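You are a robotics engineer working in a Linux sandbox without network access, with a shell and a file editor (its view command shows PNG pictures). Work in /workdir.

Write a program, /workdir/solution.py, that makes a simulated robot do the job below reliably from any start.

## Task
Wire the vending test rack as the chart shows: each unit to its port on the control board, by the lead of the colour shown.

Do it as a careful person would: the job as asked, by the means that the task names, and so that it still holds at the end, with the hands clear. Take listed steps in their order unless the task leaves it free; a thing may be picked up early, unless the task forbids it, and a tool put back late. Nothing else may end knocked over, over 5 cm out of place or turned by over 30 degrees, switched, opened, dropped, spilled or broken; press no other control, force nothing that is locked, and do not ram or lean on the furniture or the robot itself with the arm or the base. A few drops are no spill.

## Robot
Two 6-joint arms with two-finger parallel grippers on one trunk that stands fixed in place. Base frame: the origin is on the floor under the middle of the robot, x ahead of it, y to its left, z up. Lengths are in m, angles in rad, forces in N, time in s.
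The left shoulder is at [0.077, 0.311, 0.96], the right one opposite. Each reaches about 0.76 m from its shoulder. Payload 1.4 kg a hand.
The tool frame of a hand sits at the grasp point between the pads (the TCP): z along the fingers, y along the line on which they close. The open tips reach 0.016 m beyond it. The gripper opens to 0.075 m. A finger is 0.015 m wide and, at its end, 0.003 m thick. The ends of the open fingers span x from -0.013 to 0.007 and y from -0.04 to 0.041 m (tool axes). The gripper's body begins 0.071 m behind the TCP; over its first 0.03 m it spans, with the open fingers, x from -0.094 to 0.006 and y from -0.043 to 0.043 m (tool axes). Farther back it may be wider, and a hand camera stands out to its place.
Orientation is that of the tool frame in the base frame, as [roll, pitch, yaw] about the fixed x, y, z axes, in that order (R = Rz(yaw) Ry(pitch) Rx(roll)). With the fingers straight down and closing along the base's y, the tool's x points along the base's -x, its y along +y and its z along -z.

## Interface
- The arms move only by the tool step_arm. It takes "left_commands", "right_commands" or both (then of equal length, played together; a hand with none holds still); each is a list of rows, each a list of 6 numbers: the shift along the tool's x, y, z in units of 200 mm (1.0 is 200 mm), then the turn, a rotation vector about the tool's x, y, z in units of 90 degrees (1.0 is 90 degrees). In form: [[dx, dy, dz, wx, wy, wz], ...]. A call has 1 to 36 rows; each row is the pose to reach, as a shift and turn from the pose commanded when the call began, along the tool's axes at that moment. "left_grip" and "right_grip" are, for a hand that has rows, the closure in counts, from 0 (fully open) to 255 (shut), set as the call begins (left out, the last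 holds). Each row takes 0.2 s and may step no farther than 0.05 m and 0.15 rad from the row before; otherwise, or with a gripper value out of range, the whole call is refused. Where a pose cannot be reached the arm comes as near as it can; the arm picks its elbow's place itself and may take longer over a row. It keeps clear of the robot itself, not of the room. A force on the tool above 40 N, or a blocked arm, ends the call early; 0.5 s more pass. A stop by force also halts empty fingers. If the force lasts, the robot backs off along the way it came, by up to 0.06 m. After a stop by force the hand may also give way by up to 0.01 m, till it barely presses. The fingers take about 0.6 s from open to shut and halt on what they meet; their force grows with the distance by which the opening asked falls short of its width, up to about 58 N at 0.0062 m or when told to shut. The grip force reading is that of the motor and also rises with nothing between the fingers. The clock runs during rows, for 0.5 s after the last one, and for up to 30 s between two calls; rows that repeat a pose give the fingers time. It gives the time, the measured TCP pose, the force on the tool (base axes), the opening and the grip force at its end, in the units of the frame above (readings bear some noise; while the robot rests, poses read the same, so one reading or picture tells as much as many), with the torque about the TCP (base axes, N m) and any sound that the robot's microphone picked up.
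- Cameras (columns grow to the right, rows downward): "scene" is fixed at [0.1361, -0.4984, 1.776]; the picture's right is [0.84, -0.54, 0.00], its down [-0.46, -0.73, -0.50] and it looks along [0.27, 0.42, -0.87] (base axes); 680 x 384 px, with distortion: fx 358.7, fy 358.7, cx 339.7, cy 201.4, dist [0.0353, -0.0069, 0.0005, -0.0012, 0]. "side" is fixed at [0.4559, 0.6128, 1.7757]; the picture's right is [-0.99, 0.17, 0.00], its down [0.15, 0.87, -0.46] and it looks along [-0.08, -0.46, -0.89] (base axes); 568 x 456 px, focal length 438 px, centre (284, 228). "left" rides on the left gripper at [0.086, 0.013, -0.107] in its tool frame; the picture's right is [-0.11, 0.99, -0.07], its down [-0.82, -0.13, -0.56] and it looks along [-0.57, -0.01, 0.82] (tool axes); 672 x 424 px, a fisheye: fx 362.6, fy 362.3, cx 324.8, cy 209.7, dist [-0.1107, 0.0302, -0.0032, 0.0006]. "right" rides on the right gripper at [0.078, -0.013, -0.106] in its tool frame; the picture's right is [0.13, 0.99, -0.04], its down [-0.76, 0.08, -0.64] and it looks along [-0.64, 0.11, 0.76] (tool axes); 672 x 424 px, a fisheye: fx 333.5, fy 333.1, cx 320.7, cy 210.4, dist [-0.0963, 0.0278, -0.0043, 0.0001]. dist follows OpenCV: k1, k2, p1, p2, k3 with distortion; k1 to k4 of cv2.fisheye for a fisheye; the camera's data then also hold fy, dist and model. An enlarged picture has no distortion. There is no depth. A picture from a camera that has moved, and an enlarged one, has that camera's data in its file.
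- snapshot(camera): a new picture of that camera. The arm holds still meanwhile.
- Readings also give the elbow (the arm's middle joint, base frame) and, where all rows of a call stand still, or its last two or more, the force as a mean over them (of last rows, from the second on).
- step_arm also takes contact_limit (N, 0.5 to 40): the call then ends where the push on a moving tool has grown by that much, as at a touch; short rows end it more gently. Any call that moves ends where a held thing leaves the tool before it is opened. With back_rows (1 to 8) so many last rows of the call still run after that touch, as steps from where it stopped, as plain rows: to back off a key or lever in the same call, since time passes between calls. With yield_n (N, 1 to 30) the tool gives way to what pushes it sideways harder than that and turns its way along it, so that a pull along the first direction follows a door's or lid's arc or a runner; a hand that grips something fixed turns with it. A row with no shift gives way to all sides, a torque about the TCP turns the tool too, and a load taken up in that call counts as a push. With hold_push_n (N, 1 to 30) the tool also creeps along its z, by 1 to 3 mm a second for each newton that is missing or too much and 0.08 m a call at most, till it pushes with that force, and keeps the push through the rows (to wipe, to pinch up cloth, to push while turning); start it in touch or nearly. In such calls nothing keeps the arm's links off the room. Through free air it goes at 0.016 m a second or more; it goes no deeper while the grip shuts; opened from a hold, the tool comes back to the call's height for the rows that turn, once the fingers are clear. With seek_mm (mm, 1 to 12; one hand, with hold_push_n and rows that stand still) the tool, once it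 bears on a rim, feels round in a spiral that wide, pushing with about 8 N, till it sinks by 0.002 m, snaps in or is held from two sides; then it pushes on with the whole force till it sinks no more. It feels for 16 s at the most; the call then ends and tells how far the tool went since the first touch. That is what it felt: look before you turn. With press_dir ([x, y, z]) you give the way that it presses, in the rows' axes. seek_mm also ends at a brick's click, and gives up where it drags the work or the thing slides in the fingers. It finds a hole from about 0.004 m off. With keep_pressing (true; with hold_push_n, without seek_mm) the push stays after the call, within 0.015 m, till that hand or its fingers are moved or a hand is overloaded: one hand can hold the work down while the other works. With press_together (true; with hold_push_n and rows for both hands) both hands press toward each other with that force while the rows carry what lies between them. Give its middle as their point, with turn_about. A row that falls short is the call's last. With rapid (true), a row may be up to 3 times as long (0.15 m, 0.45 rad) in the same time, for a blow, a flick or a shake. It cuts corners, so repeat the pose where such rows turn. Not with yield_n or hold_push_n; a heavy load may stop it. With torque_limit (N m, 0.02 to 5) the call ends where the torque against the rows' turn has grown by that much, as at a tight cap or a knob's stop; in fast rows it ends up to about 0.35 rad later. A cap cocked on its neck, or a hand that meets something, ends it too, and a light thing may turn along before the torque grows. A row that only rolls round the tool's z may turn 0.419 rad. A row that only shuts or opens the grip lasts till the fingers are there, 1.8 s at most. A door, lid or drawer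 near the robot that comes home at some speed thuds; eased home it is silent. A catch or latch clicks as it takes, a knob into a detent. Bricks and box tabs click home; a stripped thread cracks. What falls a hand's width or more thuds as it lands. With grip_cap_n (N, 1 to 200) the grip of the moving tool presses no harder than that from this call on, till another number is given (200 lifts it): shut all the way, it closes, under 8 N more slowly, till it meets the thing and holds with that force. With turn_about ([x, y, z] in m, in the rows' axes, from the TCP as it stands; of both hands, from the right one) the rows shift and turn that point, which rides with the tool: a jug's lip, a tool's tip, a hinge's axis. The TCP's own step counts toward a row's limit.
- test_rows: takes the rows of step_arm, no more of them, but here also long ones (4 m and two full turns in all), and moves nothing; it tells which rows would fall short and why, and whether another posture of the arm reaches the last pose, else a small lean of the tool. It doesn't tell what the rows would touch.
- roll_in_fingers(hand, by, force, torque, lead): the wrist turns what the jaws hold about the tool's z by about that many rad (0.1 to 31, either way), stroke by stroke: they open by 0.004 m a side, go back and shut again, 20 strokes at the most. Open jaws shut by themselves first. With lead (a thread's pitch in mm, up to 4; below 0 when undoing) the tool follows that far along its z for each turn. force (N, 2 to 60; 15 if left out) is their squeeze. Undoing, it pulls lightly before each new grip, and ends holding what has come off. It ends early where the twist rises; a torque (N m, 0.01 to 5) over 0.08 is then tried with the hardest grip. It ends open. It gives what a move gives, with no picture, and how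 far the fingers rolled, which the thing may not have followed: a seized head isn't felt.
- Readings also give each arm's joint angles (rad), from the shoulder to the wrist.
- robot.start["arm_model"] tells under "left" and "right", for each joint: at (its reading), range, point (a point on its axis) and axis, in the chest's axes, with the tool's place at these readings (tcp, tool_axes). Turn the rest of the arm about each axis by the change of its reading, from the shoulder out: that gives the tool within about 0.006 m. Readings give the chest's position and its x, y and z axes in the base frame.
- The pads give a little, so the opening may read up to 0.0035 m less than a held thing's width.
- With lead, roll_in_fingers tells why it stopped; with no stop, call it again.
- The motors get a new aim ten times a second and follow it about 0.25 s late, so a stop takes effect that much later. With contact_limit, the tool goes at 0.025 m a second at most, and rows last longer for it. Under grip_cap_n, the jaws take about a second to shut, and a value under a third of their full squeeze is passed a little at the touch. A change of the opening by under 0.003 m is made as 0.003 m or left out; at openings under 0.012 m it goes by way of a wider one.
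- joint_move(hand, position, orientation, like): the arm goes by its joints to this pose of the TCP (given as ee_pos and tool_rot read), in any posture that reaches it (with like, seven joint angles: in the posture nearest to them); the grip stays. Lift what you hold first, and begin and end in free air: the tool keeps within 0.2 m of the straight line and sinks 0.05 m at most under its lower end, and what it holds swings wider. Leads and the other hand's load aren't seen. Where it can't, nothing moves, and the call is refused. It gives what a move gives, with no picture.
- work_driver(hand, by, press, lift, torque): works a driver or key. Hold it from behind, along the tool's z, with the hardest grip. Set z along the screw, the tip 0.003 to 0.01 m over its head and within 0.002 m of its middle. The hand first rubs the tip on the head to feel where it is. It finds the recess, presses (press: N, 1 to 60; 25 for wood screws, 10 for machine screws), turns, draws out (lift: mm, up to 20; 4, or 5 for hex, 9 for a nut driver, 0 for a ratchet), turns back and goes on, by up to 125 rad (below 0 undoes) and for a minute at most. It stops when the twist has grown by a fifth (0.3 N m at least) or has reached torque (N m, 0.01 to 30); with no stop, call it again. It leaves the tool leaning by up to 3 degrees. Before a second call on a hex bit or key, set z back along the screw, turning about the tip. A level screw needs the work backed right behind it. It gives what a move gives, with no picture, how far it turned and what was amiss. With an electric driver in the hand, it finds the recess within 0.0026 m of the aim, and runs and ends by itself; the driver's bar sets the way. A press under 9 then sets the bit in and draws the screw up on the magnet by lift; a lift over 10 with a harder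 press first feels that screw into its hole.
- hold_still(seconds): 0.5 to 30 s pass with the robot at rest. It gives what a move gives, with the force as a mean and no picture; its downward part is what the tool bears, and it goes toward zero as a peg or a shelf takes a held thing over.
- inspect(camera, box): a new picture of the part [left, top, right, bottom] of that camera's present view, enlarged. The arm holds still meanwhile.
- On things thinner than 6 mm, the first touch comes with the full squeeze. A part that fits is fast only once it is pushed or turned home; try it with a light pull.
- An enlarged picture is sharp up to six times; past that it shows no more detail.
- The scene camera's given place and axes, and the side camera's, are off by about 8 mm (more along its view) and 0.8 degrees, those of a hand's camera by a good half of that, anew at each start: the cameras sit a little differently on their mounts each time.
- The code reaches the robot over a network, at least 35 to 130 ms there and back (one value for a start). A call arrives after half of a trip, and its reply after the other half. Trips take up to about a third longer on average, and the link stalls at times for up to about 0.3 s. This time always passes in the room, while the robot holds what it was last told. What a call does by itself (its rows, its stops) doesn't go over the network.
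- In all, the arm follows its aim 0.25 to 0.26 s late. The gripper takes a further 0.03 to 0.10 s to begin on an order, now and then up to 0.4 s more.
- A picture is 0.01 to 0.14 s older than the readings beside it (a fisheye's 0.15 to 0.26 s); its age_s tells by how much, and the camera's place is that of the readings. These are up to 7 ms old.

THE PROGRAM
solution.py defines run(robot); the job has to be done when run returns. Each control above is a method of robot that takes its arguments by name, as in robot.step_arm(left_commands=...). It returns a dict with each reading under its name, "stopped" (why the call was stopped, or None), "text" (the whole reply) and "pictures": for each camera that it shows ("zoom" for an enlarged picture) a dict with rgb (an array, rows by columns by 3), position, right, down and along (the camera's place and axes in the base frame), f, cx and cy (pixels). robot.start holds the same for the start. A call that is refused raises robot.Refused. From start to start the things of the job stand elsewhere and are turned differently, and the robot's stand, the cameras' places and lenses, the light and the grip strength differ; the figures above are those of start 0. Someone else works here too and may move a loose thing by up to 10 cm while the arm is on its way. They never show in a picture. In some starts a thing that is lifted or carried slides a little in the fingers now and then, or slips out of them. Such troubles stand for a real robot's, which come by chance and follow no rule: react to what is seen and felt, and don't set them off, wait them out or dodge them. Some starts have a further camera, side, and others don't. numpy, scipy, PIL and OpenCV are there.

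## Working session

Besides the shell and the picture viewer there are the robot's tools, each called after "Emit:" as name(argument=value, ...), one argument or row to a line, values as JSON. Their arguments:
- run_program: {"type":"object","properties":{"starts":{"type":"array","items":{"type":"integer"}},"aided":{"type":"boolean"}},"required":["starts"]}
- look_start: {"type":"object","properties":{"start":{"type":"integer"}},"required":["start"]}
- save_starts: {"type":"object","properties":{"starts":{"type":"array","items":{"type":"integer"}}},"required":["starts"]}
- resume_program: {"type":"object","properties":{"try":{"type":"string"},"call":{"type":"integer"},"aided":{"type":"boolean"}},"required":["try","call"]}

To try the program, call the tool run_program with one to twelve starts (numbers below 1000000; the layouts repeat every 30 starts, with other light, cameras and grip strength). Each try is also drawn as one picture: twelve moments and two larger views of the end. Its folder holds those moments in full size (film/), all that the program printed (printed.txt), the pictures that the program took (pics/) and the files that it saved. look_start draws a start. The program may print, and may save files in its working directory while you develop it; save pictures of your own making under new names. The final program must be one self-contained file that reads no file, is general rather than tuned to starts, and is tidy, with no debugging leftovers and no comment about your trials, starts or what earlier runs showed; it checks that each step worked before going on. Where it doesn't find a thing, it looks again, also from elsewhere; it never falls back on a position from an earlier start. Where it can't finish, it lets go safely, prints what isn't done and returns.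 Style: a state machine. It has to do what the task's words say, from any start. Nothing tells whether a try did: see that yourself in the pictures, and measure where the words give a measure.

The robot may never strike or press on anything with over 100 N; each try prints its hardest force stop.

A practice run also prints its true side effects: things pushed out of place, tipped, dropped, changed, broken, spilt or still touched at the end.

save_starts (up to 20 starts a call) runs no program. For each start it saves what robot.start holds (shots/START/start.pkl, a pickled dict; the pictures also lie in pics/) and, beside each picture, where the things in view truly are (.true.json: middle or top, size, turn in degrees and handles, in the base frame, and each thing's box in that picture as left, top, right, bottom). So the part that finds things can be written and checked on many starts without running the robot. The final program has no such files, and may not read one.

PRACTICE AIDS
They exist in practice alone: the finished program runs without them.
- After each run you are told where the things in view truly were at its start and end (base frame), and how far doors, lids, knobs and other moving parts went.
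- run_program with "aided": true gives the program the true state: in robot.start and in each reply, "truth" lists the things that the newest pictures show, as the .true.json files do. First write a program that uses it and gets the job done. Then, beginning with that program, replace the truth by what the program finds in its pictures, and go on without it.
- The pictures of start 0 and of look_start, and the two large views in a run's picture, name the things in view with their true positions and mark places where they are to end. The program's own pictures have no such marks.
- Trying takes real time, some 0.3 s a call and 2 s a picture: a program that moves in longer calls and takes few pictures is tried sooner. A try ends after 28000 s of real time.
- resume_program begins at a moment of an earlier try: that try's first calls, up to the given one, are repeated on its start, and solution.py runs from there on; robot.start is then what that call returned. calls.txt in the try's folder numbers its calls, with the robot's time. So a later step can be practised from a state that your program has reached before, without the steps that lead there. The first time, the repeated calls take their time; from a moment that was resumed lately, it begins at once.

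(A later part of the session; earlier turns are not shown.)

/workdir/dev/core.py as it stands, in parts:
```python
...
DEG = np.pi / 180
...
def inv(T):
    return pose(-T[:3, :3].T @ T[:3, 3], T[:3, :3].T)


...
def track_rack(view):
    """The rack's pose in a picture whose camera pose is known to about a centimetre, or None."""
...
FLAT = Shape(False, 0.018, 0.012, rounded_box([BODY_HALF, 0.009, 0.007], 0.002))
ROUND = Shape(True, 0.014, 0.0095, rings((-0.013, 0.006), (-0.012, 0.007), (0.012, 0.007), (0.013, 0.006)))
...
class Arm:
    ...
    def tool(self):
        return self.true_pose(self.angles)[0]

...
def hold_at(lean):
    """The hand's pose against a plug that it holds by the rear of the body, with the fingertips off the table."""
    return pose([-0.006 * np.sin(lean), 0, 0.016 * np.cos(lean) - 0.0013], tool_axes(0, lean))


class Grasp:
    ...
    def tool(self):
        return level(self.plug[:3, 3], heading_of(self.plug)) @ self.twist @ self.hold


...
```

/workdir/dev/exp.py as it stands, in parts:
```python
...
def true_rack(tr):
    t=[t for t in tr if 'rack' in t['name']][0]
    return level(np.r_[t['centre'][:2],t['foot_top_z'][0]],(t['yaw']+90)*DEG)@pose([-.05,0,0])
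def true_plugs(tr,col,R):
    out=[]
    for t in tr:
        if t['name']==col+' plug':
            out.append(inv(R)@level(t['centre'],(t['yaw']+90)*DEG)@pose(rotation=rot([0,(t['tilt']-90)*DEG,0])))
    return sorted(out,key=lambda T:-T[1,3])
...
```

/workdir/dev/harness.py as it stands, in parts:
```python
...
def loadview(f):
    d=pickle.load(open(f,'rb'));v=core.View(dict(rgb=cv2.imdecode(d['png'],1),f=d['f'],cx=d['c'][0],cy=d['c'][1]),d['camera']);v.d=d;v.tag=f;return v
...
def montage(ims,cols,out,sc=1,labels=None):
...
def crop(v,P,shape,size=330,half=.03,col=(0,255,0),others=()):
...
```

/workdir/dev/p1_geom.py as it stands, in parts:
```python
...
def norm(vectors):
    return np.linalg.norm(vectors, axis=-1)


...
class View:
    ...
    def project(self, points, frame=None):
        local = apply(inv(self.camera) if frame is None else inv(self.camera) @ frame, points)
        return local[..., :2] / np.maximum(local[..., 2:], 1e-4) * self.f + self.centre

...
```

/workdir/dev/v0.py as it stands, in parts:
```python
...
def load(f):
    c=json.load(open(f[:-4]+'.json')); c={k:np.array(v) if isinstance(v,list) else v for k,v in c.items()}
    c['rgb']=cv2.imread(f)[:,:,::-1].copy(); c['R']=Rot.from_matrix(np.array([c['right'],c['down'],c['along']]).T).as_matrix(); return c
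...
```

```bash
cd /workdir; head -62 runs/022_start2/out.txt | cut -c1-190; cat > tmp/sum.py <<'E'
import sys,re,glob
ab=dict(CHOOSE_LEAD='',LOCATE='l',PLAN='',PICK='P',CARRY='c',ALIGN='a',ENTER='e',PUSH='u',RELEASE='R',HOIST='H',LAY_DOWN='L',RECOVER='X')
for p in sys.argv[1:]:
  for d in sorted(glob.glob(f'/workdir/runs/{p}*'),key=lambda d:int(d.split('start')[1])):
    o='';col=None;last=''
    for l in open(d+'/out.txt'):
        m=re.match(r'\[(\d+)\] t=(\d+) rt=(\d+) (\w+) (\w+) (\w+)',l)
        if m:
            if m[4]=='LOCATE' and m[5]!=col: col=m[5];o+=f'\n    {col}@{m[1]}:'
            o+=(' ' if m[4]=='LOCATE' else '')+ab.get(m[4],f'<{m[4].lower()}>' if col else '');last=m[0]
            if m[4]=='RELEASE':o+=f'({m[6]},{F})'
        elif 'press' in l:
            if 'snap' in l:F=re.search(r' F (\S+)',l)[1]
        elif '!!' in l and ' None ' not in l:o+='!'
        elif 'plan_grasp None' in l:o+='-'
        elif 'measure_hold False' in l:o+='?'
        elif 'in_socket None' in l:o+='0'
        elif 'sight_rack False' in l:o+='#'
        elif 'centre_camera False' in l:o+=' nocentre'
        elif l.startswith('END') or 'Error' in l or 'Refused' in l:o+='\n    '+l.strip()[-70:]
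        if m and m[4]=='ENTER':F='-'
    print(d.split('/')[-1],last,o)
E
python3 tmp/sum.py 022
```

```text
[0] t=0 rt=0 CALIBRATE None None 
      calibrate True [515.9  60.9 736.2] rpy[-0.   0.  -1.5]
      centre_camera True [ 1.6  1.7 -3.1]
      calibrate True [505.5  57.7 741.3] rpy[-0.   0.2 -3.9]
      calibrate True [483.7  56.1 741.4] rpy[ 0. -0. -5.]
      centre_camera True [-4.3 -1.8  2.8]
      calibrate True [481.4  56.9 743.7] rpy[ 0.   0.1 -3.5]
[22] t=28 rt=33 STUDY_CHART None None 
[24] t=31 rt=36 SURVEY None None 
[37] t=48 rt=59 CHOOSE_LEAD None None 
[37] t=48 rt=59 LOCATE blue None 
      confirm ([-65.5 133.8   6.3] rpy[ 0.2 -0.2 -3.9], 0.97) 
      confirm ([-70.1  63.8   5.9] rpy[ 0.4 -0.3 -3.6], 0.97) 
[41] t=54 rt=66 PLAN blue None ([-65.4 130.3   7. ] rpy[ 0.  0. -4.], [-70.5  60.7   7. ] rpy[ 0.  0. -4.])
      plan_grasp (twist  rpy[0. 0. 0.] hold [-3.9  0.  11. ] rpy[180.  40. 180.] open 0.040 plug [-65.5 133.8   6.3] rpy[ 0.2 -0.2 -3.9], [-13. 178.  45.] rpy[0. 0. 0.]) 
[41] t=54 rt=66 PICK blue KEYPAD 
      confirm ([-67.  131.8   7.3] rpy[ 0.6 -0.7 -3.9], 0.87) 
      confirm ([-67.2 131.8   7.7] rpy[ 0.3 -0.1 -4. ], 0.63) 
      measure_hold True w 0.017 [-4.9  0.4 12. ] rpy[ 179.6   39.4 -179.5]
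[49] t=63 rt=76 CARRY blue KEYPAD 
      sight_rack True tip [-29.   -1.   11.3] [-54.  177.1  56.5] rpy[ 0.1  0.5 -0.2]
[52] t=66 rt=82 ALIGN blue KEYPAD 
      measure_hold True w 0.017 [-4.3  0.5 11.9] rpy[-180.    39.5 -179.2]
      sight_rack True tip [-7.3 -0.1  0.4] [-32.3 177.9  45.4] rpy[-0.2 -0.1 -0.1]
      sight_rack True tip [-3.2  0.1  1.5] [-28.2 178.   46.3] rpy[ 0.  -0.4  0. ]
      sight_rack True tip [-2.8  0.   0.7] [-27.8 178.   45.6] rpy[-0.  -0.2  0. ]
[59] t=70 rt=92 ENTER blue KEYPAD ([-26.5 177.1  46. ] rpy[0. 0. 1.], [-65.9  66.1   7. ] rpy[  0.   0. -31.])
      press None F 3  read [-1.7  0.3 -0.3] enc [-23.4 177.8  46.2] rpy[-0.2 -0.   0. ] w 0.017
      press None F 6  read [-5.1  0.4 -1.2] enc [-21.7 178.   46.5] rpy[-0.2 -0.3  0.1] w 0.017
      sight_rack True tip [ 2.8 -0.5  0.8] [-22.2 177.5  45.7] rpy[-0.2 -0.3 -0.1]
[63] t=74 rt=100 PUSH blue KEYPAD 
      press None F 10  read [-14.8   1.8  -0.8] enc [-16.9 177.9  45.6] rpy[-0.3 -1.1  0. ] w 0.017
      press None F 13  read [-12.    0.8  -4.5] enc [-13.3 178.1  46.4] rpy[-0.2 -1.2  0.1] w 0.017
      !! left None snap [-14.1 178.5  58.3] rpy[-179.9   40.8 -179.2] [-18.8   1.4   0.1]
      press None F 16 snap read [-18.8   1.4   0.1] enc [ -9.6 178.   46.5] rpy[-0.  -1.2 -0.1] w 0.017
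      press None F 3  read [-11.2   0.6  -0.5] enc [-13.3 178.   44.4] rpy[ 0.1  0.8 -0.3] w 0.017
      sight_rack True tip [12.4 -0.6  0.3] [-12.6 177.6  45.7] rpy[ 0.2  0.8 -0.5]
      press None F -2  read [ 2.7 -0.9 -0.9] enc [-14.3 177.5  44.6] rpy[-0.   0.6 -0.5] w 0.017
      press None F 0  read [ 1.8 -0.5 -1.1] enc [-13.9 177.4  44.9] rpy[-0.   0.  -0.3] w 0.017
[70] t=82 rt=114 RELEASE blue KEYPAD ([-12.4 176.1  45. ] rpy[ 0. -1.  1.], [-64.9  66.1   7. ] rpy[  0.   0. -36.])
      sight_rack True 
      in_socket None 
[75] t=86 rt=119 CHOOSE_LEAD blue KEYPAD ([-12.4 176.1  45. ] rpy[ 0. -1.  1.], [-64.9  66.1   7. ] rpy[  0.   0. -36.])
[75] t=86 rt=119 LOCATE blue KEYPAD 
      confirm ([-65.5  66.3   7.7] rpy[ -0.2  -0.3 -36. ], 0.88) 
      confirm ([ -4.6 143.    8.4] rpy[-5.4 -1.1 -0.7], 0.56) 
[85] t=96 rt=131 PLAN blue KEYPAD ([-12.4 176.1  45. ] rpy[ 0. -1.  1.], [-64.9  66.1   7. ] rpy[  0.   0. -36.])
      plan_grasp (twist  rpy[0. 0. 0.] hold [-3.9  0.  11. ] rpy[180.  40. 180.] open 0.040 plug [-65.5  66.3   7.7] rpy[ -0.2  -0.3 -36. ], [-13. 108.  45.] rpy[0. 0. 0.]) 
[85] t=96 rt=131 PICK blue A 
      confirm ([-66.6  65.7   7.9] rpy[  0.3  -0.5 -36. ], 0.86) 
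      confirm ([-65.6  64.4   7.8] rpy[  0.1  -0.7 -36.2], 0.60) 
      measure_hold True w 0.017 [-1.1  0.4 11.7] rpy[ 179.8   39.4 -180. ]
[94] t=106 rt=142 CARRY blue A 
      sight_rack True tip [-28.1   2.1  10.4] [-53.1 110.2  55.5] rpy[ 0.2  0.4 -0.2]
[97] t=110 rt=149 ALIGN blue A 
      measure_hold True w 0.017 [-0.1  0.3 11.5] rpy[-180.    39.7 -179.7]
      sight_rack True tip [-6.8 -0.7  1.6] [-31.8 107.3  46.6] rpy[-0.1 -0.1 -0.1]
      sight_rack True tip [-5.3  0.1  0.7] [-30.3 108.1  45.7] rpy[-0.1 -0.2 -0. ]
[102] t=112 rt=156 ENTER blue A ([-12.4 176.1  45. ] rpy[0. 0. 1.], [-29.6 106.7  45. ] rpy[0. 0. 0.])
      press None F 3  read [-9.5  2.6 -0.3] enc [-22.  108.8  45.9] rpy[-0.2  0.1 -0. ] w 0.017
      press None F 6  read [-12.8   1.6   0.3] enc [-17.4 108.6  45.9] rpy[-0.2 -0.4  0.1] w 0.017
      sight_rack True tip [ 5.5 -0.1  0.6] [-19.5 107.9  45.5] rpy[-0.1 -0.2 -0.1]
022_start2 [517] t=552 rt=934 FINISH red MOTOR 
    blue@37: lPcaeuR(KEYPAD,16)0 lPcaeu!R(A,-) l l
    green@150: lPcaeuR(E,13) lPcaeuR(BILLS,19)
    yellow@224: l--- l--- l---
    white@237: lPHcaeuR(C,16) lP? lP? lPcaeuR(DISPLAY,13)
    red@370: l--PHcL lPcaeuR(D,13) lPca#XL lPcae#uR(MOTOR,10)<finish>
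    END ['A', 'BILLS', 'C', 'D', 'DISPLAY', 'E', 'MOTOR'] 7
022_start4 [866] t=926 rt=1455 FINISH red None 
    blue@37: lPcaeuR(KEYPAD,13) lPcaeuR(A,13)
    green@114: lPcaeuR(E,16) lPcaeaeaeu!#R(BILLS,-)0 l l
    yellow@260: l- l- lP? l--P?
    white@341: lP? lP lP? lP lP? lP? lP? lP? lP? lP lP? lP?
    red@486: lP? lP? lPHcaea!!ea!!#XL lPcL lP? lP!? lPcL lPcL lPcL lPcL lPcL lPcL<finish>
    END ['A', 'E', 'KEYPAD'] 3
022_start7 [1007] t=1163 rt=1811 FINISH red None 
    blue@37: lPcaeuR(KEYPAD,16)0 lPcL lPcL lPcL lPcL lPcL lPcL lPcL lPcL lPcL lPcL lPcL
    green@400: lPcaeuR(BILLS,16) lPcaeuR(E,16)
    yellow@484: lPHcaeuR(B,13) l l l
    white@584: lPHca?XL lPcaeuR(C,13) lPcaeuR(DISPLAY,13)
    red@689: lPHcaeuR(D,10) lPca#XL lPca#XL lPca#XL lPca#XL lPca#XL lPca#XL lPca#XL lPca#XL lPca#XL lPca#XL lPca#XL<finish>
    END ['B', 'BILLS', 'C', 'D', 'DISPLAY', 'E'] 6
022_start17 [762] t=757 rt=1398 FINISH red MOTOR 
    blue@37: lPcaeuR(A,16) lPcaeuR(KEYPAD,16)0 l l--
    green@136: lPcaeuR(E,13) lPcaeuR(BILLS,13)
    yellow@212: lPHcaeuR(B,13) lPc#a#XL lPca#XL lPc#a#XL lPc#a#XL lPca#XL lPc#a#XL lPca#XL lPca#XL lPca#XL lPc#a#XL lPca#XL
    white@526: lPHcaeu!R(C,-)0 lPcaeuR(C,16) lPcaeuR(DISPLAY,16)
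    red@667: lPHcaeuR(D,13) lPcaeuR(MOTOR,19)<finish>
    END ['A', 'B', 'BILLS', 'C', 'D', 'DISPLAY', 'E', 'MOTOR'] 8
```

```bash
cd /workdir && sed -n 62,80p runs/022_start2/out.txt | cut -c1-170; echo; awk '/^\[(1[5-9].|2[0-3].)\]/{p=1} /^\[2[1-9].\]/{p=0} p' runs/022_start4/out.txt | grep -A100 ALIGN | cut -c1-170|head -60; echo; grep -B14 -A6 '!! right [^N]' runs/022_start17/out.txt | cut -c1-170
```

```text
      sight_rack True tip [ 5.5 -0.1  0.6] [-19.5 107.9  45.5] rpy[-0.1 -0.2 -0.1]
[106] t=116 rt=164 PUSH blue A 
      press None F 10  read [-12.1   1.6  -2.2] enc [-16.2 108.1  46.1] rpy[-0.  -0.4  0.1] w 0.017
      press None F 13  read [-10.9  -0.7  -1.2] enc [-14.7 108.5  46.9] rpy[-0.  -0.3 -0.1] w 0.017
      press None F 16  read [-20.1   1.5   0.4] enc [-13.8 108.9  47. ] rpy[ 0.  -0.5 -0.1] w 0.017
      press None F 19  read [-19.7  -0.1   2.8] enc [-13.1 108.8  47.4] rpy[ 0.1 -0.6 -0.1] w 0.017
      press None F 22  read [-20.2  -0.3  -1.2] enc [-11.1 109.5  47.5] rpy[ 0.1 -0.7 -0.1] w 0.017
      !! left stopped in row 3 (left hand): the force on the tool passed its limit at 40 N (the readings are from after the stop); the commanded pose is now the measured 
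      press stopped in row 3 (left hand): the force on the tool passed its limit at 40 N (the readings are from after the stop); the commanded pose is now the measured on
      press None F 3  read [-3.8 -0.7  0.5] enc [-15.7 108.4  44.8] rpy[ 0.1  0.2 -0.2] w 0.017
      sight_rack True tip [ 8.7 -0.4  0.5] [-16.3 107.6  45.6] rpy[ 0.2  0.3 -0. ]
      press None F -2  read [ 3.8 -0.8  0.5] enc [-18.1 107.3  44.6] rpy[ 0.1  0.5 -0.1] w 0.017
      press None F 0  read [ 0.3 -0.8  1.2] enc [-17.3 107.6  44.8] rpy[ 0.1  0.1 -0. ] w 0.017
[116] t=128 rt=184 RELEASE blue A ([-11.5 177.1  45. ] rpy[0. 0. 0.], [-14.6 106.8  45. ] rpy[0. 0. 0.])
      sight_rack True 
      in_socket [-15.8 107.8  45. ] rpy[ 0.4 -0.9  0.7] 
[121] t=132 rt=189 CHOOSE_LEAD blue A ([-11.5 177.1  45. ] rpy[0. 0. 0.], [-14.6 106.8  45. ] rpy[0. 0. 0.])
[121] t=132 rt=189 LOCATE blue A 
[135] t=150 rt=207 CHOOSE_LEAD blue A ([-11.5 177.1  45. ] rpy[0. 0. 0.], [-14.6 106.8  45. ] rpy[0. 0. 0.])

[166] t=169 rt=258 ALIGN green BILLS 
      measure_hold True w 0.017 [ 1.4 -1.   7.8] rpy[-178.9   33.6  178.6]
      sight_rack True tip [-5.5  3.7  3.4] [ -30.5 -122.6   48.3] rpy[ 0.6 -0.2  0.5]
      sight_rack True tip [-4.  -0.4 -0.5] [ -29.  -126.4   44.5] rpy[-0.  -0.1  0. ]
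      sight_rack True tip [-3.4 -0.1 -0.3] [ -28.4 -126.1   44.7] rpy[-0. -0. -0.]
[173] t=172 rt=269 ENTER green BILLS ([-11.3 -57.7  45. ] rpy[0. 0. 0.], [ -25.1 -127.5   43. ] rpy[ 0. -7. -2.])
      press None F 3  read [-2.7  1.  -0.2] enc [ -26.1 -126.5   44.8] rpy[-0.1  0.2 -0. ] w 0.017
      press None F 6  read [-7.  -1.5 -0.2] enc [ -25.5 -126.5   45. ] rpy[0.  0.1 0.1] w 0.017
      sight_rack True tip [-2.4 -0.6 -0.1] [ -27.4 -126.8   44.9] rpy[-0.   0.1  0.3]
      press None F 9  read [-10.3  -0.8   0.7] enc [ -26.4 -126.8   45.1] rpy[ 0.  -0.   0.3] w 0.017
      sight_rack True tip [-2.3 -0.6 -0.1] [ -27.3 -126.7   44.9] rpy[-0.  -0.   0.4]
      press None F 0  read [-1.  -1.9  0.4] enc [ -31.1 -125.8   43.7] rpy[-0.1  0.6  0.6] w 0.017
[181] t=180 rt=284 ALIGN green BILLS 
      measure_hold True w 0.017 [ 0.3 -1.   8.6] rpy[-179.6   36.3  178.9]
      sight_rack True tip [-3.  -1.1  0.9] [ -28.  -126.7   45.9] rpy[ 0.   0.1 -0.9]
      sight_rack True tip [-3.7 -1.5  1.4] [ -28.7 -127.3   46.3] rpy[ 0.1 -0.2 -0.5]
      sight_rack True tip [-3.7 -1.2  1.4] [ -28.7 -127.1   46.4] rpy[-0.  -0.2 -0.2]
      sight_rack True tip [-1.   1.3  4. ] [ -26.  -124.8   48.8] rpy[ 0.1 -0.6  0.4]
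      sight_rack True tip [-1.7  2.   2.6] [ -26.7 -124.2   47.6] rpy[ 0.1 -0.1  0.4]
[192] t=185 rt=300 ENTER green BILLS ([-11.3 -57.7  45. ] rpy[0. 0. 0.], [ -24.3 -125.5   46. ] rpy[-0. -4. -1.])
      press None F 3  read [-2.8 -0.1 -0.6] enc [ -24.9 -125.7   43.7] rpy[-0.1  0.1  0.1] w 0.017
      press None F 6  read [-6.7 -0.2  1. ] enc [ -24.1 -125.7   43.6] rpy[-0.1 -0.1  0. ] w 0.017
      sight_rack True tip [-1.7  1.4 -1.8] [ -26.7 -124.8   43.2] rpy[-0.1  0.   0.5]
      press None F 9  read [-8.1  1.3 -1.1] enc [ -25.7 -125.    43.7] rpy[-0.1 -0.2  0.3] w 0.017
      sight_rack True tip [-1.7  1.4 -1.7] [ -26.7 -124.8   43.2] rpy[-0.1 -0.1  0.5]
      press None F 0  read [ 0.6  0.3 -1.6] enc [ -30.2 -124.5   41.5] rpy[-0.   0.5  0.3] w 0.017
[200] t=193 rt=315 ALIGN green BILLS 
      measure_hold True w 0.017 [-1.7 -1.2  9.6] rpy[180.   39.8 179.3]
      sight_rack True tip [-3.2 -0.5  3.3] [ -28.2 -126.    48.4] rpy[ 0.3  0.3 -0.9]
      sight_rack True tip [-4.1 -1.6  2.3] [ -29.1 -127.6   47.2] rpy[-0.  -0.2  0. ]
      sight_rack True tip [-4.4 -0.9  2.6] [ -29.4 -127.    47.6] rpy[-0.1 -0.1  0.1]
      sight_rack True tip [-1.1  1.8  6.8] [ -26.1 -124.3   51.7] rpy[ 0.  -0.3  0.1]
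      sight_rack True tip [-0.5  2.2  3.5] [ -25.5 -123.8   48.4] rpy[ 0.1 -0.4  0.1]

      sight_rack True tip [-3.2 -0.1  3.3] [-25.7  25.8  48.3] rpy[-0.1 -0.1  0.2]
      sight_rack True tip [-2.5  1.   3.7] [-25.   27.   48.6] rpy[ 0.1 -0.3  0.2]
      sight_rack True tip [-1.4  2.2  2.6] [-23.9  28.1  47.5] rpy[ 0.2 -0.4  0.2]
[568] t=567 rt=1025 ENTER white C ([-28.   27.3  49. ] rpy[-0. 12. -0.], [ -90.4 -219.     7. ] rpy[  0.   0. -57.])
      press None F 3  read [-1.3  0.6 -1.1] enc [-16.1  25.7  48.2] rpy[ 0.4 -1.1 -0.7] w 0.013
      press None F 6  read [-10.8  -3.4   1.2] enc [-15.   24.5  48.3] rpy[-0.4 -0.7 -0.3] w 0.013
      sight_rack True tip [4.5 1.1 2.9] [-18.   27.   47.7] rpy[-0.4 -0.6  0.1]
[572] t=571 rt=1033 PUSH white C 
      press None F 10  read [-14.7  -3.2   1.1] enc [-16.5  26.2  48.5] rpy[-0.4 -0.8 -0.1] w 0.013
      press None F 13  read [-17.5  -2.9   2.3] enc [-15.7  25.4  49.2] rpy[-0.9 -0.4 -0.2] w 0.013
      press None F 16  read [-17.3   0.6   1.5] enc [-14.9  24.7  49.8] rpy[-0.8 -0.5 -0.3] w 0.013
      press None F 19  read [-21.2   0.8   2.3] enc [-14.1  23.9  49.9] rpy[-1.  -0.6 -0.3] w 0.013
      press None F 22  read [-22.3   0.6  -1. ] enc [-13.3  23.4  51. ] rpy[-0.9 -0.6 -0.6] w 0.013
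      press None F 25  read [-28.6  -1.2   1.8] enc [-12.5  22.5  51. ] rpy[-1.1 -0.8 -0.5] w 0.013
      !! right stopped in row 3 (right hand): the force on the tool passed its limit at 40 N (the readings are from after the stop); the commanded pose is now the measure
      press stopped in row 3 (right hand): the force on the tool passed its limit at 40 N (the readings are from after the stop); the commanded pose is now the measured o
      press None F 3  read [-2.4  0.7  0.9] enc [-18.3  21.6  46.1] rpy[-0.8 -1.2 -0.7] w 0.013
      sight_rack True tip [ 4.6 -6.1  0.8] [-17.9  20.2  45.4] rpy[-0.8 -1.1 -0.7]
      press None F -2  read [ 1.9  2.9 -1.6] enc [-19.8  23.4  44.3] rpy[-0.6 -0.7 -0.4] w 0.013
      press None F 0  read [-2.6 -0.8 -0.4] enc [-19.3  23.   44.5] rpy[-0.5 -1.1 -0.6] w 0.013
[583] t=583 rt=1057 RELEASE white C ([-22.8  20.5  47. ] rpy[ 0. 12. -1.], [ -91.5 -218.1    7. ] rpy[  0.   0. -59.])
```

```bash
cd /workdir && grep -h -B5 'measure_hold False' runs/022_start{2,7}/out.txt | cut -c1-200; awk '/^\[260\]/{p=1} /^\[380\]/{p=0} p' runs/022_start4/out.txt | cut -c1-200 | head -50
```

```text
[299] t=322 rt=506 PLAN white C ([-13.4  24.7  45. ] rpy[0. 0. 0.], [-100.4 -244.2    7. ] rpy[  0.   0. -71.])
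      plan_grasp (twist  rpy[0. 0. 0.] hold [-3.6  0.  11.5] rpy[180.  37. 180.] open 0.036 plug [ -96.4 -241.9    9.1] rpy[  3.3  -6.6 -71.4], [ -13. -207.   45.] rpy[0. 0. 0.]) 
[299] t=322 rt=507 PICK white DISPLAY 
      confirm ([-105.8 -241.4   10. ] rpy[  2.8  -2.5 -70.8], 0.83) 
      confirm ([-105.4 -241.2    9.9] rpy[ -3.2  -2.2 -71. ], 0.70) 
      measure_hold False w 0.0122 [-3.6  0.  11.5] rpy[180.  37. 180.]
--
[316] t=342 rt=532 PLAN white DISPLAY ([-13.4  24.7  45. ] rpy[0. 0. 0.], [ -99.5 -242.2    7. ] rpy[  0.   0. -71.])
      plan_grasp (twist  rpy[0. 0. 0.] hold [-3.6  0.  11.5] rpy[180.  37. 180.] open 0.036 plug [ -95.9 -238.8    9.9] rpy[  3.2  -6.1 -71.7], [ -13. -207.   45.] rpy[0. 0. 0.]) 
[316] t=342 rt=532 PICK white DISPLAY 
      confirm ([-104.2 -239.1    9.7] rpy[ -0.6  -2.5 -71.3], 0.87) 
      confirm ([-104.  -238.3    9.9] rpy[ -0.9  -2.2 -71.4], 0.80) 
      measure_hold False w 0.0122 [-3.6  0.  11.5] rpy[180.  37. 180.]
--
      measure_hold True w 0.0123 [-9.9 -1.8  6.7] rpy[-179.8   31.5  179.9]
[597] t=713 rt=996 HOIST white C 
[610] t=733 rt=1038 CARRY white C 
      sight_rack True tip [-24.   -3.7  15.1] [-46.5  22.3  60. ] rpy[-0.1 -0.1 -0.1]
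[613] t=739 rt=1053 ALIGN white C 
      measure_hold False w 0.0123 [-9.9 -1.8  6.7] rpy[-179.8   31.5  179.9]
[260] t=253 rt=417 LOCATE yellow BILLS 
      confirm ([184.4 385.6  -6.8] rpy[ 0.4  0.  -8.4], 0.77) 
      confirm ([173.4 380.2   8.5] rpy[   0.5    3.8 -175.8], 0.40) 
      confirm ([180.7 389.9  -3.9] rpy[-0.7  0.8 -8.6], 0.78) 
      confirm ([140.5 387.4   5.4] rpy[   0.7   -0.7 -178.8], 0.35) 
[278] t=272 rt=440 PLAN yellow BILLS ([188.8 322.    7. ] rpy[  0.   0. -13.], [173.2 254.5   7. ] rpy[  0.   0. -13.])
      plan_grasp None 
[278] t=272 rt=440 CHOOSE_LEAD yellow None ([188.8 322.    7. ] rpy[  0.   0. -13.], [173.2 254.5   7. ] rpy[  0.   0. -13.])
[278] t=272 rt=440 LOCATE yellow None 
      confirm ([184.5 386.8  -6.7] rpy[ 0.   0.1 -8.5], 0.68) 
      confirm ([169.8 393.5   6.1] rpy[ -8.6  -0.9 -18.9], 0.50) 
      confirm ([140.6 387.4   7.1] rpy[  -1.7   -6.1 -178.6], 0.33) 
[295] t=290 rt=461 PLAN yellow None ([188.8 322.    7. ] rpy[  0.   0. -13.], [173.2 254.5   7. ] rpy[  0.   0. -13.])
      plan_grasp None 
[295] t=290 rt=461 CHOOSE_LEAD yellow None ([188.8 322.    7. ] rpy[  0.   0. -13.], [173.2 254.5   7. ] rpy[  0.   0. -13.])
[295] t=290 rt=461 LOCATE yellow None 
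      confirm ([178.5 385.6   0. ] rpy[ 5.4  1.5 -8.1], 0.72) 
[310] t=309 rt=480 PLAN yellow None ([188.8 322.    7. ] rpy[  0.   0. -13.], [173.2 254.5   7. ] rpy[  0.   0. -13.])
      plan_grasp (twist  rpy[13.  0.  0.] hold [-4.4  0.   9.6] rpy[180.  47. 180.] open 0.040 plug [178.5 385.6   0. ] rpy[ 5.4  1.5 -8.1], [-70. 230.   7.] rpy[ 0.   0.  14.3]) 
[310] t=309 rt=480 PICK yellow None 
      confirm ([157.1 393.1   5.3] rpy[-6.   2.  -7.9], 0.37) 
      confirm ([133.  391.9   5.3] rpy[  8.5   3.2 -16.5], 0.30) 
      measure_hold False w 0.0 [-4.4  0.   9.6] rpy[180.  47. 180.]
[320] t=323 rt=497 CHOOSE_LEAD yellow None ([188.8 322.    7. ] rpy[  0.   0. -13.], [173.2 254.5   7. ] rpy[  0.   0. -13.])
[320] t=323 rt=497 LOCATE yellow None 
      confirm ([184.5 385.4  -6. ] rpy[ 0.5  0.1 -8.4], 0.75) 
      confirm ([181.2 389.6  -4.3] rpy[-0.6  0.6 -8.5], 0.77) 
      confirm ([167.4 394.    8.1] rpy[ -7.8  -3.3 -17.8], 0.62) 
[331] t=334 rt=513 PLAN yellow None ([189.8 322.1   7. ] rpy[  0.   0. -13.], [174.2 254.5   7. ] rpy[  0.   0. -13.])
      plan_grasp None 
      plan_grasp None 
      plan_grasp (twist  rpy[ 0.  0. 12.] hold [-4.4  0.   9.6] rpy[180.  47. 180.] open 0.040 plug [167.4 394.    8.1] rpy[ -7.8  -3.3 -17.8], [-70. 300.   7.] rpy[ 0.   0.  14.3]) 
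[331] t=334 rt=513 PICK yellow None 
      confirm ([162.5 390.3   1.1] rpy[-4.9  4.9 -5.1], 0.40) 
      confirm ([129.9 382.7   7.4] rpy[ 0.9 -0.9 -8.6], 0.19) 
      measure_hold False w 0.0 [-4.4  0.   9.6] rpy[180.  47. 180.]
[340] t=346 rt=523 CHOOSE_LEAD yellow None ([189.8 322.1   7. ] rpy[  0.   0. -13.], [174.2 254.5   7. ] rpy[  0.   0. -13.])
[341] t=349 rt=526 LOCATE white None 
      confirm ([ 203.4 -245.9   -1.3] rpy[-2.3 -2.  22.8], 0.83) 
      confirm ([ 231.  -309.6   -2.2] rpy[ 2.3 -2.  23. ], 0.81) 
[345] t=351 rt=531 PLAN white None ([ 154.8 -308.5    7. ] rpy[ 0.  0. 17.], [ 175.2 -375.9    7. ] rpy[ 0.  0. 17.])
      plan_grasp (twist  rpy[ 0.  0. 24.] hold [-3.9  0.  11. ] rpy[180.  40. 180.] open 0.036 plug [ 203.4 -245.9   -1.3] rpy[-2.3 -2.  22.8], [-13.  26.  45.] rpy[0. 0. 0.]) 
[345] t=351 rt=531 PICK white C 
      confirm ([ 188.1 -266.3    6.1] rpy[ 0.4  4.8 26.7], 0.38) 
      confirm ([ 177.7 -281.1    5.9] rpy[ 0.7  1.8 35.1], 0.30) 
      measure_hold False w 0.0 [-3.9  0.  11. ] rpy[180.  40. 180.]
[355] t=364 rt=541 CHOOSE_LEAD white C ([ 154.8 -308.5    7. ] rpy[ 0.  0. 17.], [ 175.2 -375.9    7. ] rpy[ 0.  0. 17.])
[355] t=364 rt=541 LOCATE white C 
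      confirm ([ 204.7 -246.2   -2.4] rpy[-1.5 -2.1 22.9], 0.83) 
      confirm ([ 231.  -310.2   -1.9] rpy[ 0.5 -2.1 23. ], 0.82) 
```

```bash
cd /workdir && cat > tmp/mh.py <<'E'
# collects in-hand views with truth -> tmp/mh.pkl
import sys,glob,re; sys.path.insert(0,'/workdir/dev')
from exp import *
def states(d):
    return [(int(m[1]),m[2],m[3],m[4]) for m in (re.match(r'\[(\d+)\] t=\d+ rt=\d+ (\w+) (\w+) (\w+)',l) for l in open(d+'/out.txt')) if m]
def items(pats,tag):
  for p in pats:
    for d in sorted(glob.glob(f'/workdir/runs/{p}*')):
        S=states(d);R=None
        for f in sorted(glob.glob(d+'/v/*.pkl')):
            if R is None:
                try:R=true_rack(pickle.load(open(f,'rb'))['truth'])
                except (IndexError,TypeError):pass
            if tag in f:
                n=int(os.path.basename(f)[:4]);st=[s for s in S if s[0]<n][-1];yield d,n,st,R,f
SH=dict(yellow=FLAT,blue=FLAT,green=FLAT,white=ROUND,red=ROUND)
if __name__=='__main__':
    ims=[];lab=[];cnt={}
    for d,n,st,R,f in items(sys.argv[1:],'measure_hold'):
        v=loadview(f);c=st[2];T=true_plugs(v.d['truth'],c,R);tool=v.d['tool']
        if v.d['width']<.005 or not T:continue
        cnt[d,c]=cnt.get((d,c),0)+1
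        if cnt[d,c]>(7 if c in('white',) else 3 if c!='green' else 4):continue
        T=min(T,key=lambda T:norm((T-tool)[:3,3]));E=tool@inv(hold_at(40*DEG))
        lean=np.degrees(np.arcsin(T[:3,0]@tool[:3,2]))
        ims.append(crop(v,E,SH[c],190,.024));lab.append(f'{d.split("start")[1]} {n} {st[1][0]} L{lean:.0f}')
    montage(ims,10,'/workdir/tmp/a.png',1,lab)
E
python3 tmp/mh.py 022
```

```text
(no output)
```

View /workdir/tmp/a.png

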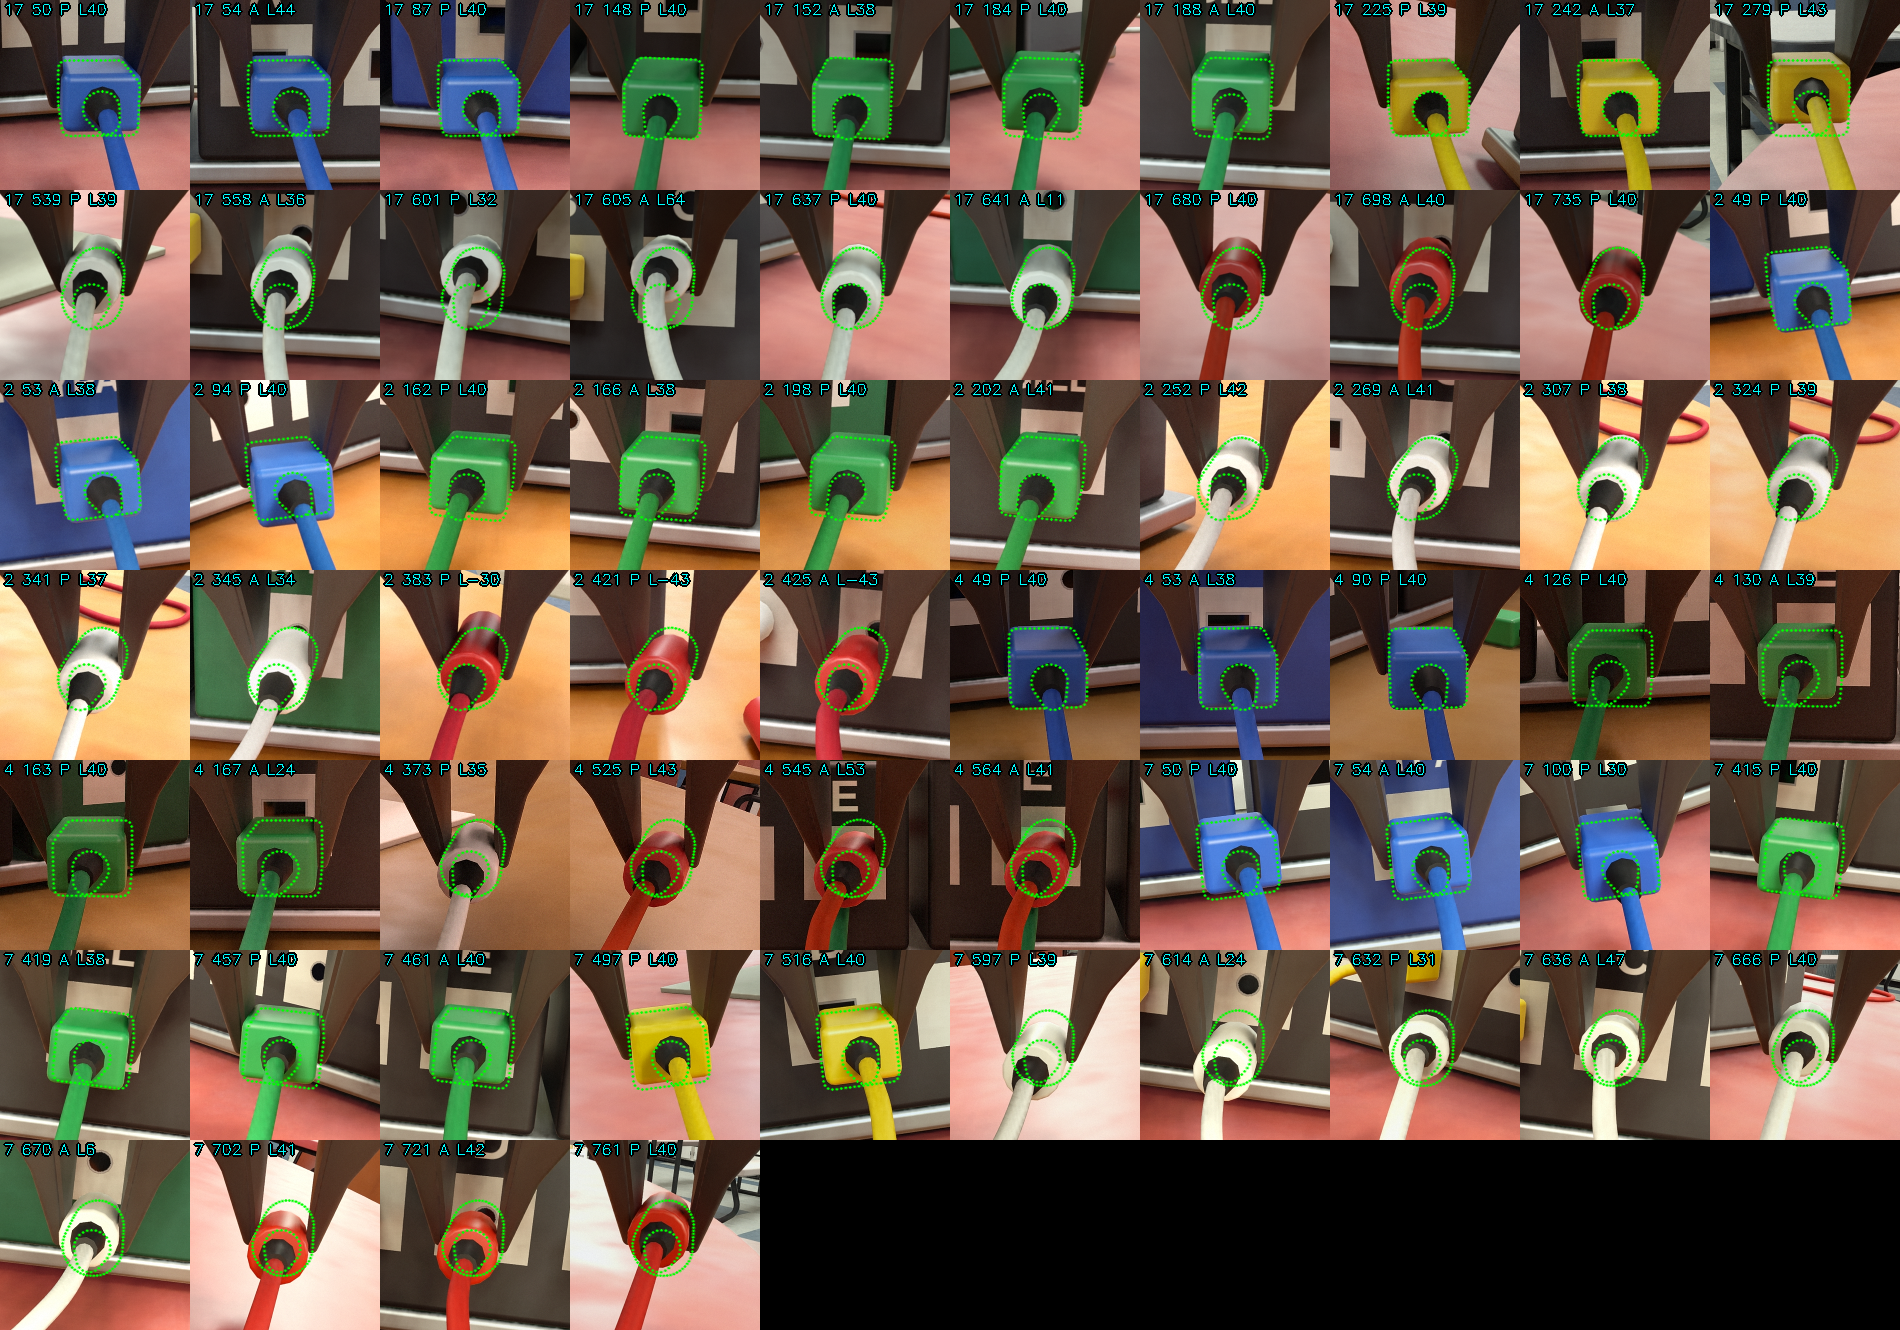

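```bash
cd /workdir && cat > tmp/t.py <<'E'
import sys; sys.path.insert(0,'/workdir/tmp')
from mh import *
ims=[];lab=[]
for s,n in ((17,558),(17,601),(17,641),(2,307),(7,614),(7,670),(4,545),(4,167),(17,54),(2,345)):
    f=glob.glob(f'runs/022_start{s}/v/{n:04d}*')[0];v=loadview(f);E=v.d['tool']@inv(hold_at(40*DEG))
    c=v.project(E[:3,3]).astype(int);ims.append(v.rgb[c[1]-170:c[1]+170,c[0]-170:c[0]+170][::-1,::-1]);lab.append(f'{s} {n}')
for s,lo,hi in ((4,205,230),(17,280,284),(7,762,765),(2,455,462),(7,50,52)):
    for f in sorted(glob.glob(f'runs/022_start{s}/v/*sight_rack*')):
        n=int(os.path.basename(f)[:4])
        if lo<=n<=hi:
            v=loadview(f);r=track_rack(v);ims.append(cv2.resize(v.rgb[::-1,::-1],(340,340),interpolation=cv2.INTER_AREA));lab.append(f'{s} {n} '+('None' if r is None else str(np.round(r[:3,3]*1e3))))
montage(ims,5,'tmp/a.png',1,lab)
E
python3 tmp/t.py; grep -A22 '^\[21[0-9]\].*PUSH' runs/022_start4/out.txt | cut -c1-250
```

```text
[215] t=202 rt=341 PUSH green BILLS 
      press None F 10  read [-9.8 -0.5 -0.9] enc [ -16.7 -125.5   45.5] rpy[ 0.4 -1.  -0.4] w 0.017
      press None F 13  read [-12.8  -1.2  -2.6] enc [ -14.9 -125.8   46. ] rpy[-0.  -0.5 -0.3] w 0.017
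      press None F 16  read [-20.5  -2.8  -2. ] enc [ -11.7 -126.2   46.3] rpy[ 0.  -0.9 -0.5] w 0.017
      press None F 19  read [-28.4 -10.5  -0.2] enc [  -3.8 -127.4   46.1] rpy[ 0.2 -1.7 -0.7] w 0.017
      press None F 22  read [-20.8  -4.3  -5.6] enc [   8.1 -129.8   46.5] rpy[-0.2 -2.6 -0.4] w 0.017
      !! right stopped in row 3 (right hand): the force on the tool passed its limit at 40 N (the readings are from after the stop); the commanded pose is now the measured one  [   9.1 -132.1   53. ] rpy[-179.1   41.4 -178.7] [-2.  -0.8  1.8]
      press stopped in row 3 (right hand): the force on the tool passed its limit at 40 N (the readings are from after the stop); the commanded pose is now the measured one F 25  read [-2.  -0.8  1.8] enc [  11.  -130.9   43.4] rpy[-0.8 -1.6  1.3] w 
      press None F 3  read [-10.8  -8.3  -1.2] enc [  12.9 -130.4   46.2] rpy[-0.7 -0.4  0.6] w 0.0173
      sight_rack False tip [37.7 -4.2  1.5] [  12.7 -130.5   46.4] rpy[-0.7 -0.4  0.7]
      press None F -2  read [-5.3 -6.6  0.2] enc [  10.6 -128.4   46.5] rpy[-0.9  0.1  1.1] w 0.0173
      press None F 0  read [-4.7 -4.6 -2. ] enc [  11.5 -129.2   46.4] rpy[-0.8 -0.3  0.8] w 0.0173
[226] t=213 rt=373 RELEASE green BILLS ([-12.1 -56.2  48. ] rpy[-0. -1. -1.], [ -14.7 -125.3   48. ] rpy[ 0. -1. -3.])
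      sight_rack True 
      in_socket None 
[231] t=217 rt=381 CHOOSE_LEAD green BILLS ([-12.1 -56.2  45. ] rpy[ 0.  0. -1.], [ -14.6 -126.3   45. ] rpy[-0.  1. -0.])
[231] t=217 rt=381 LOCATE green BILLS 
[245] t=234 rt=399 CHOOSE_LEAD green BILLS ([-12.1 -56.2  45. ] rpy[ 0.  0. -1.], [ -14.6 -126.3   45. ] rpy[-0.  1. -0.])
[245] t=234 rt=399 LOCATE green BILLS 
[259] t=251 rt=416 CHOOSE_LEAD green BILLS ([-12.1 -56.2  45. ] rpy[ 0.  0. -1.], [ -14.6 -126.3   45. ] rpy[-0.  1. -0.])
[260] t=253 rt=417 LOCATE yellow BILLS 
      confirm ([184.4 385.6  -6.8] rpy[ 0.4  0.  -8.4], 0.77) 
      confirm ([173.4 380.2   8.5] rpy[   0.5    3.8 -175.8], 0.40) 
```

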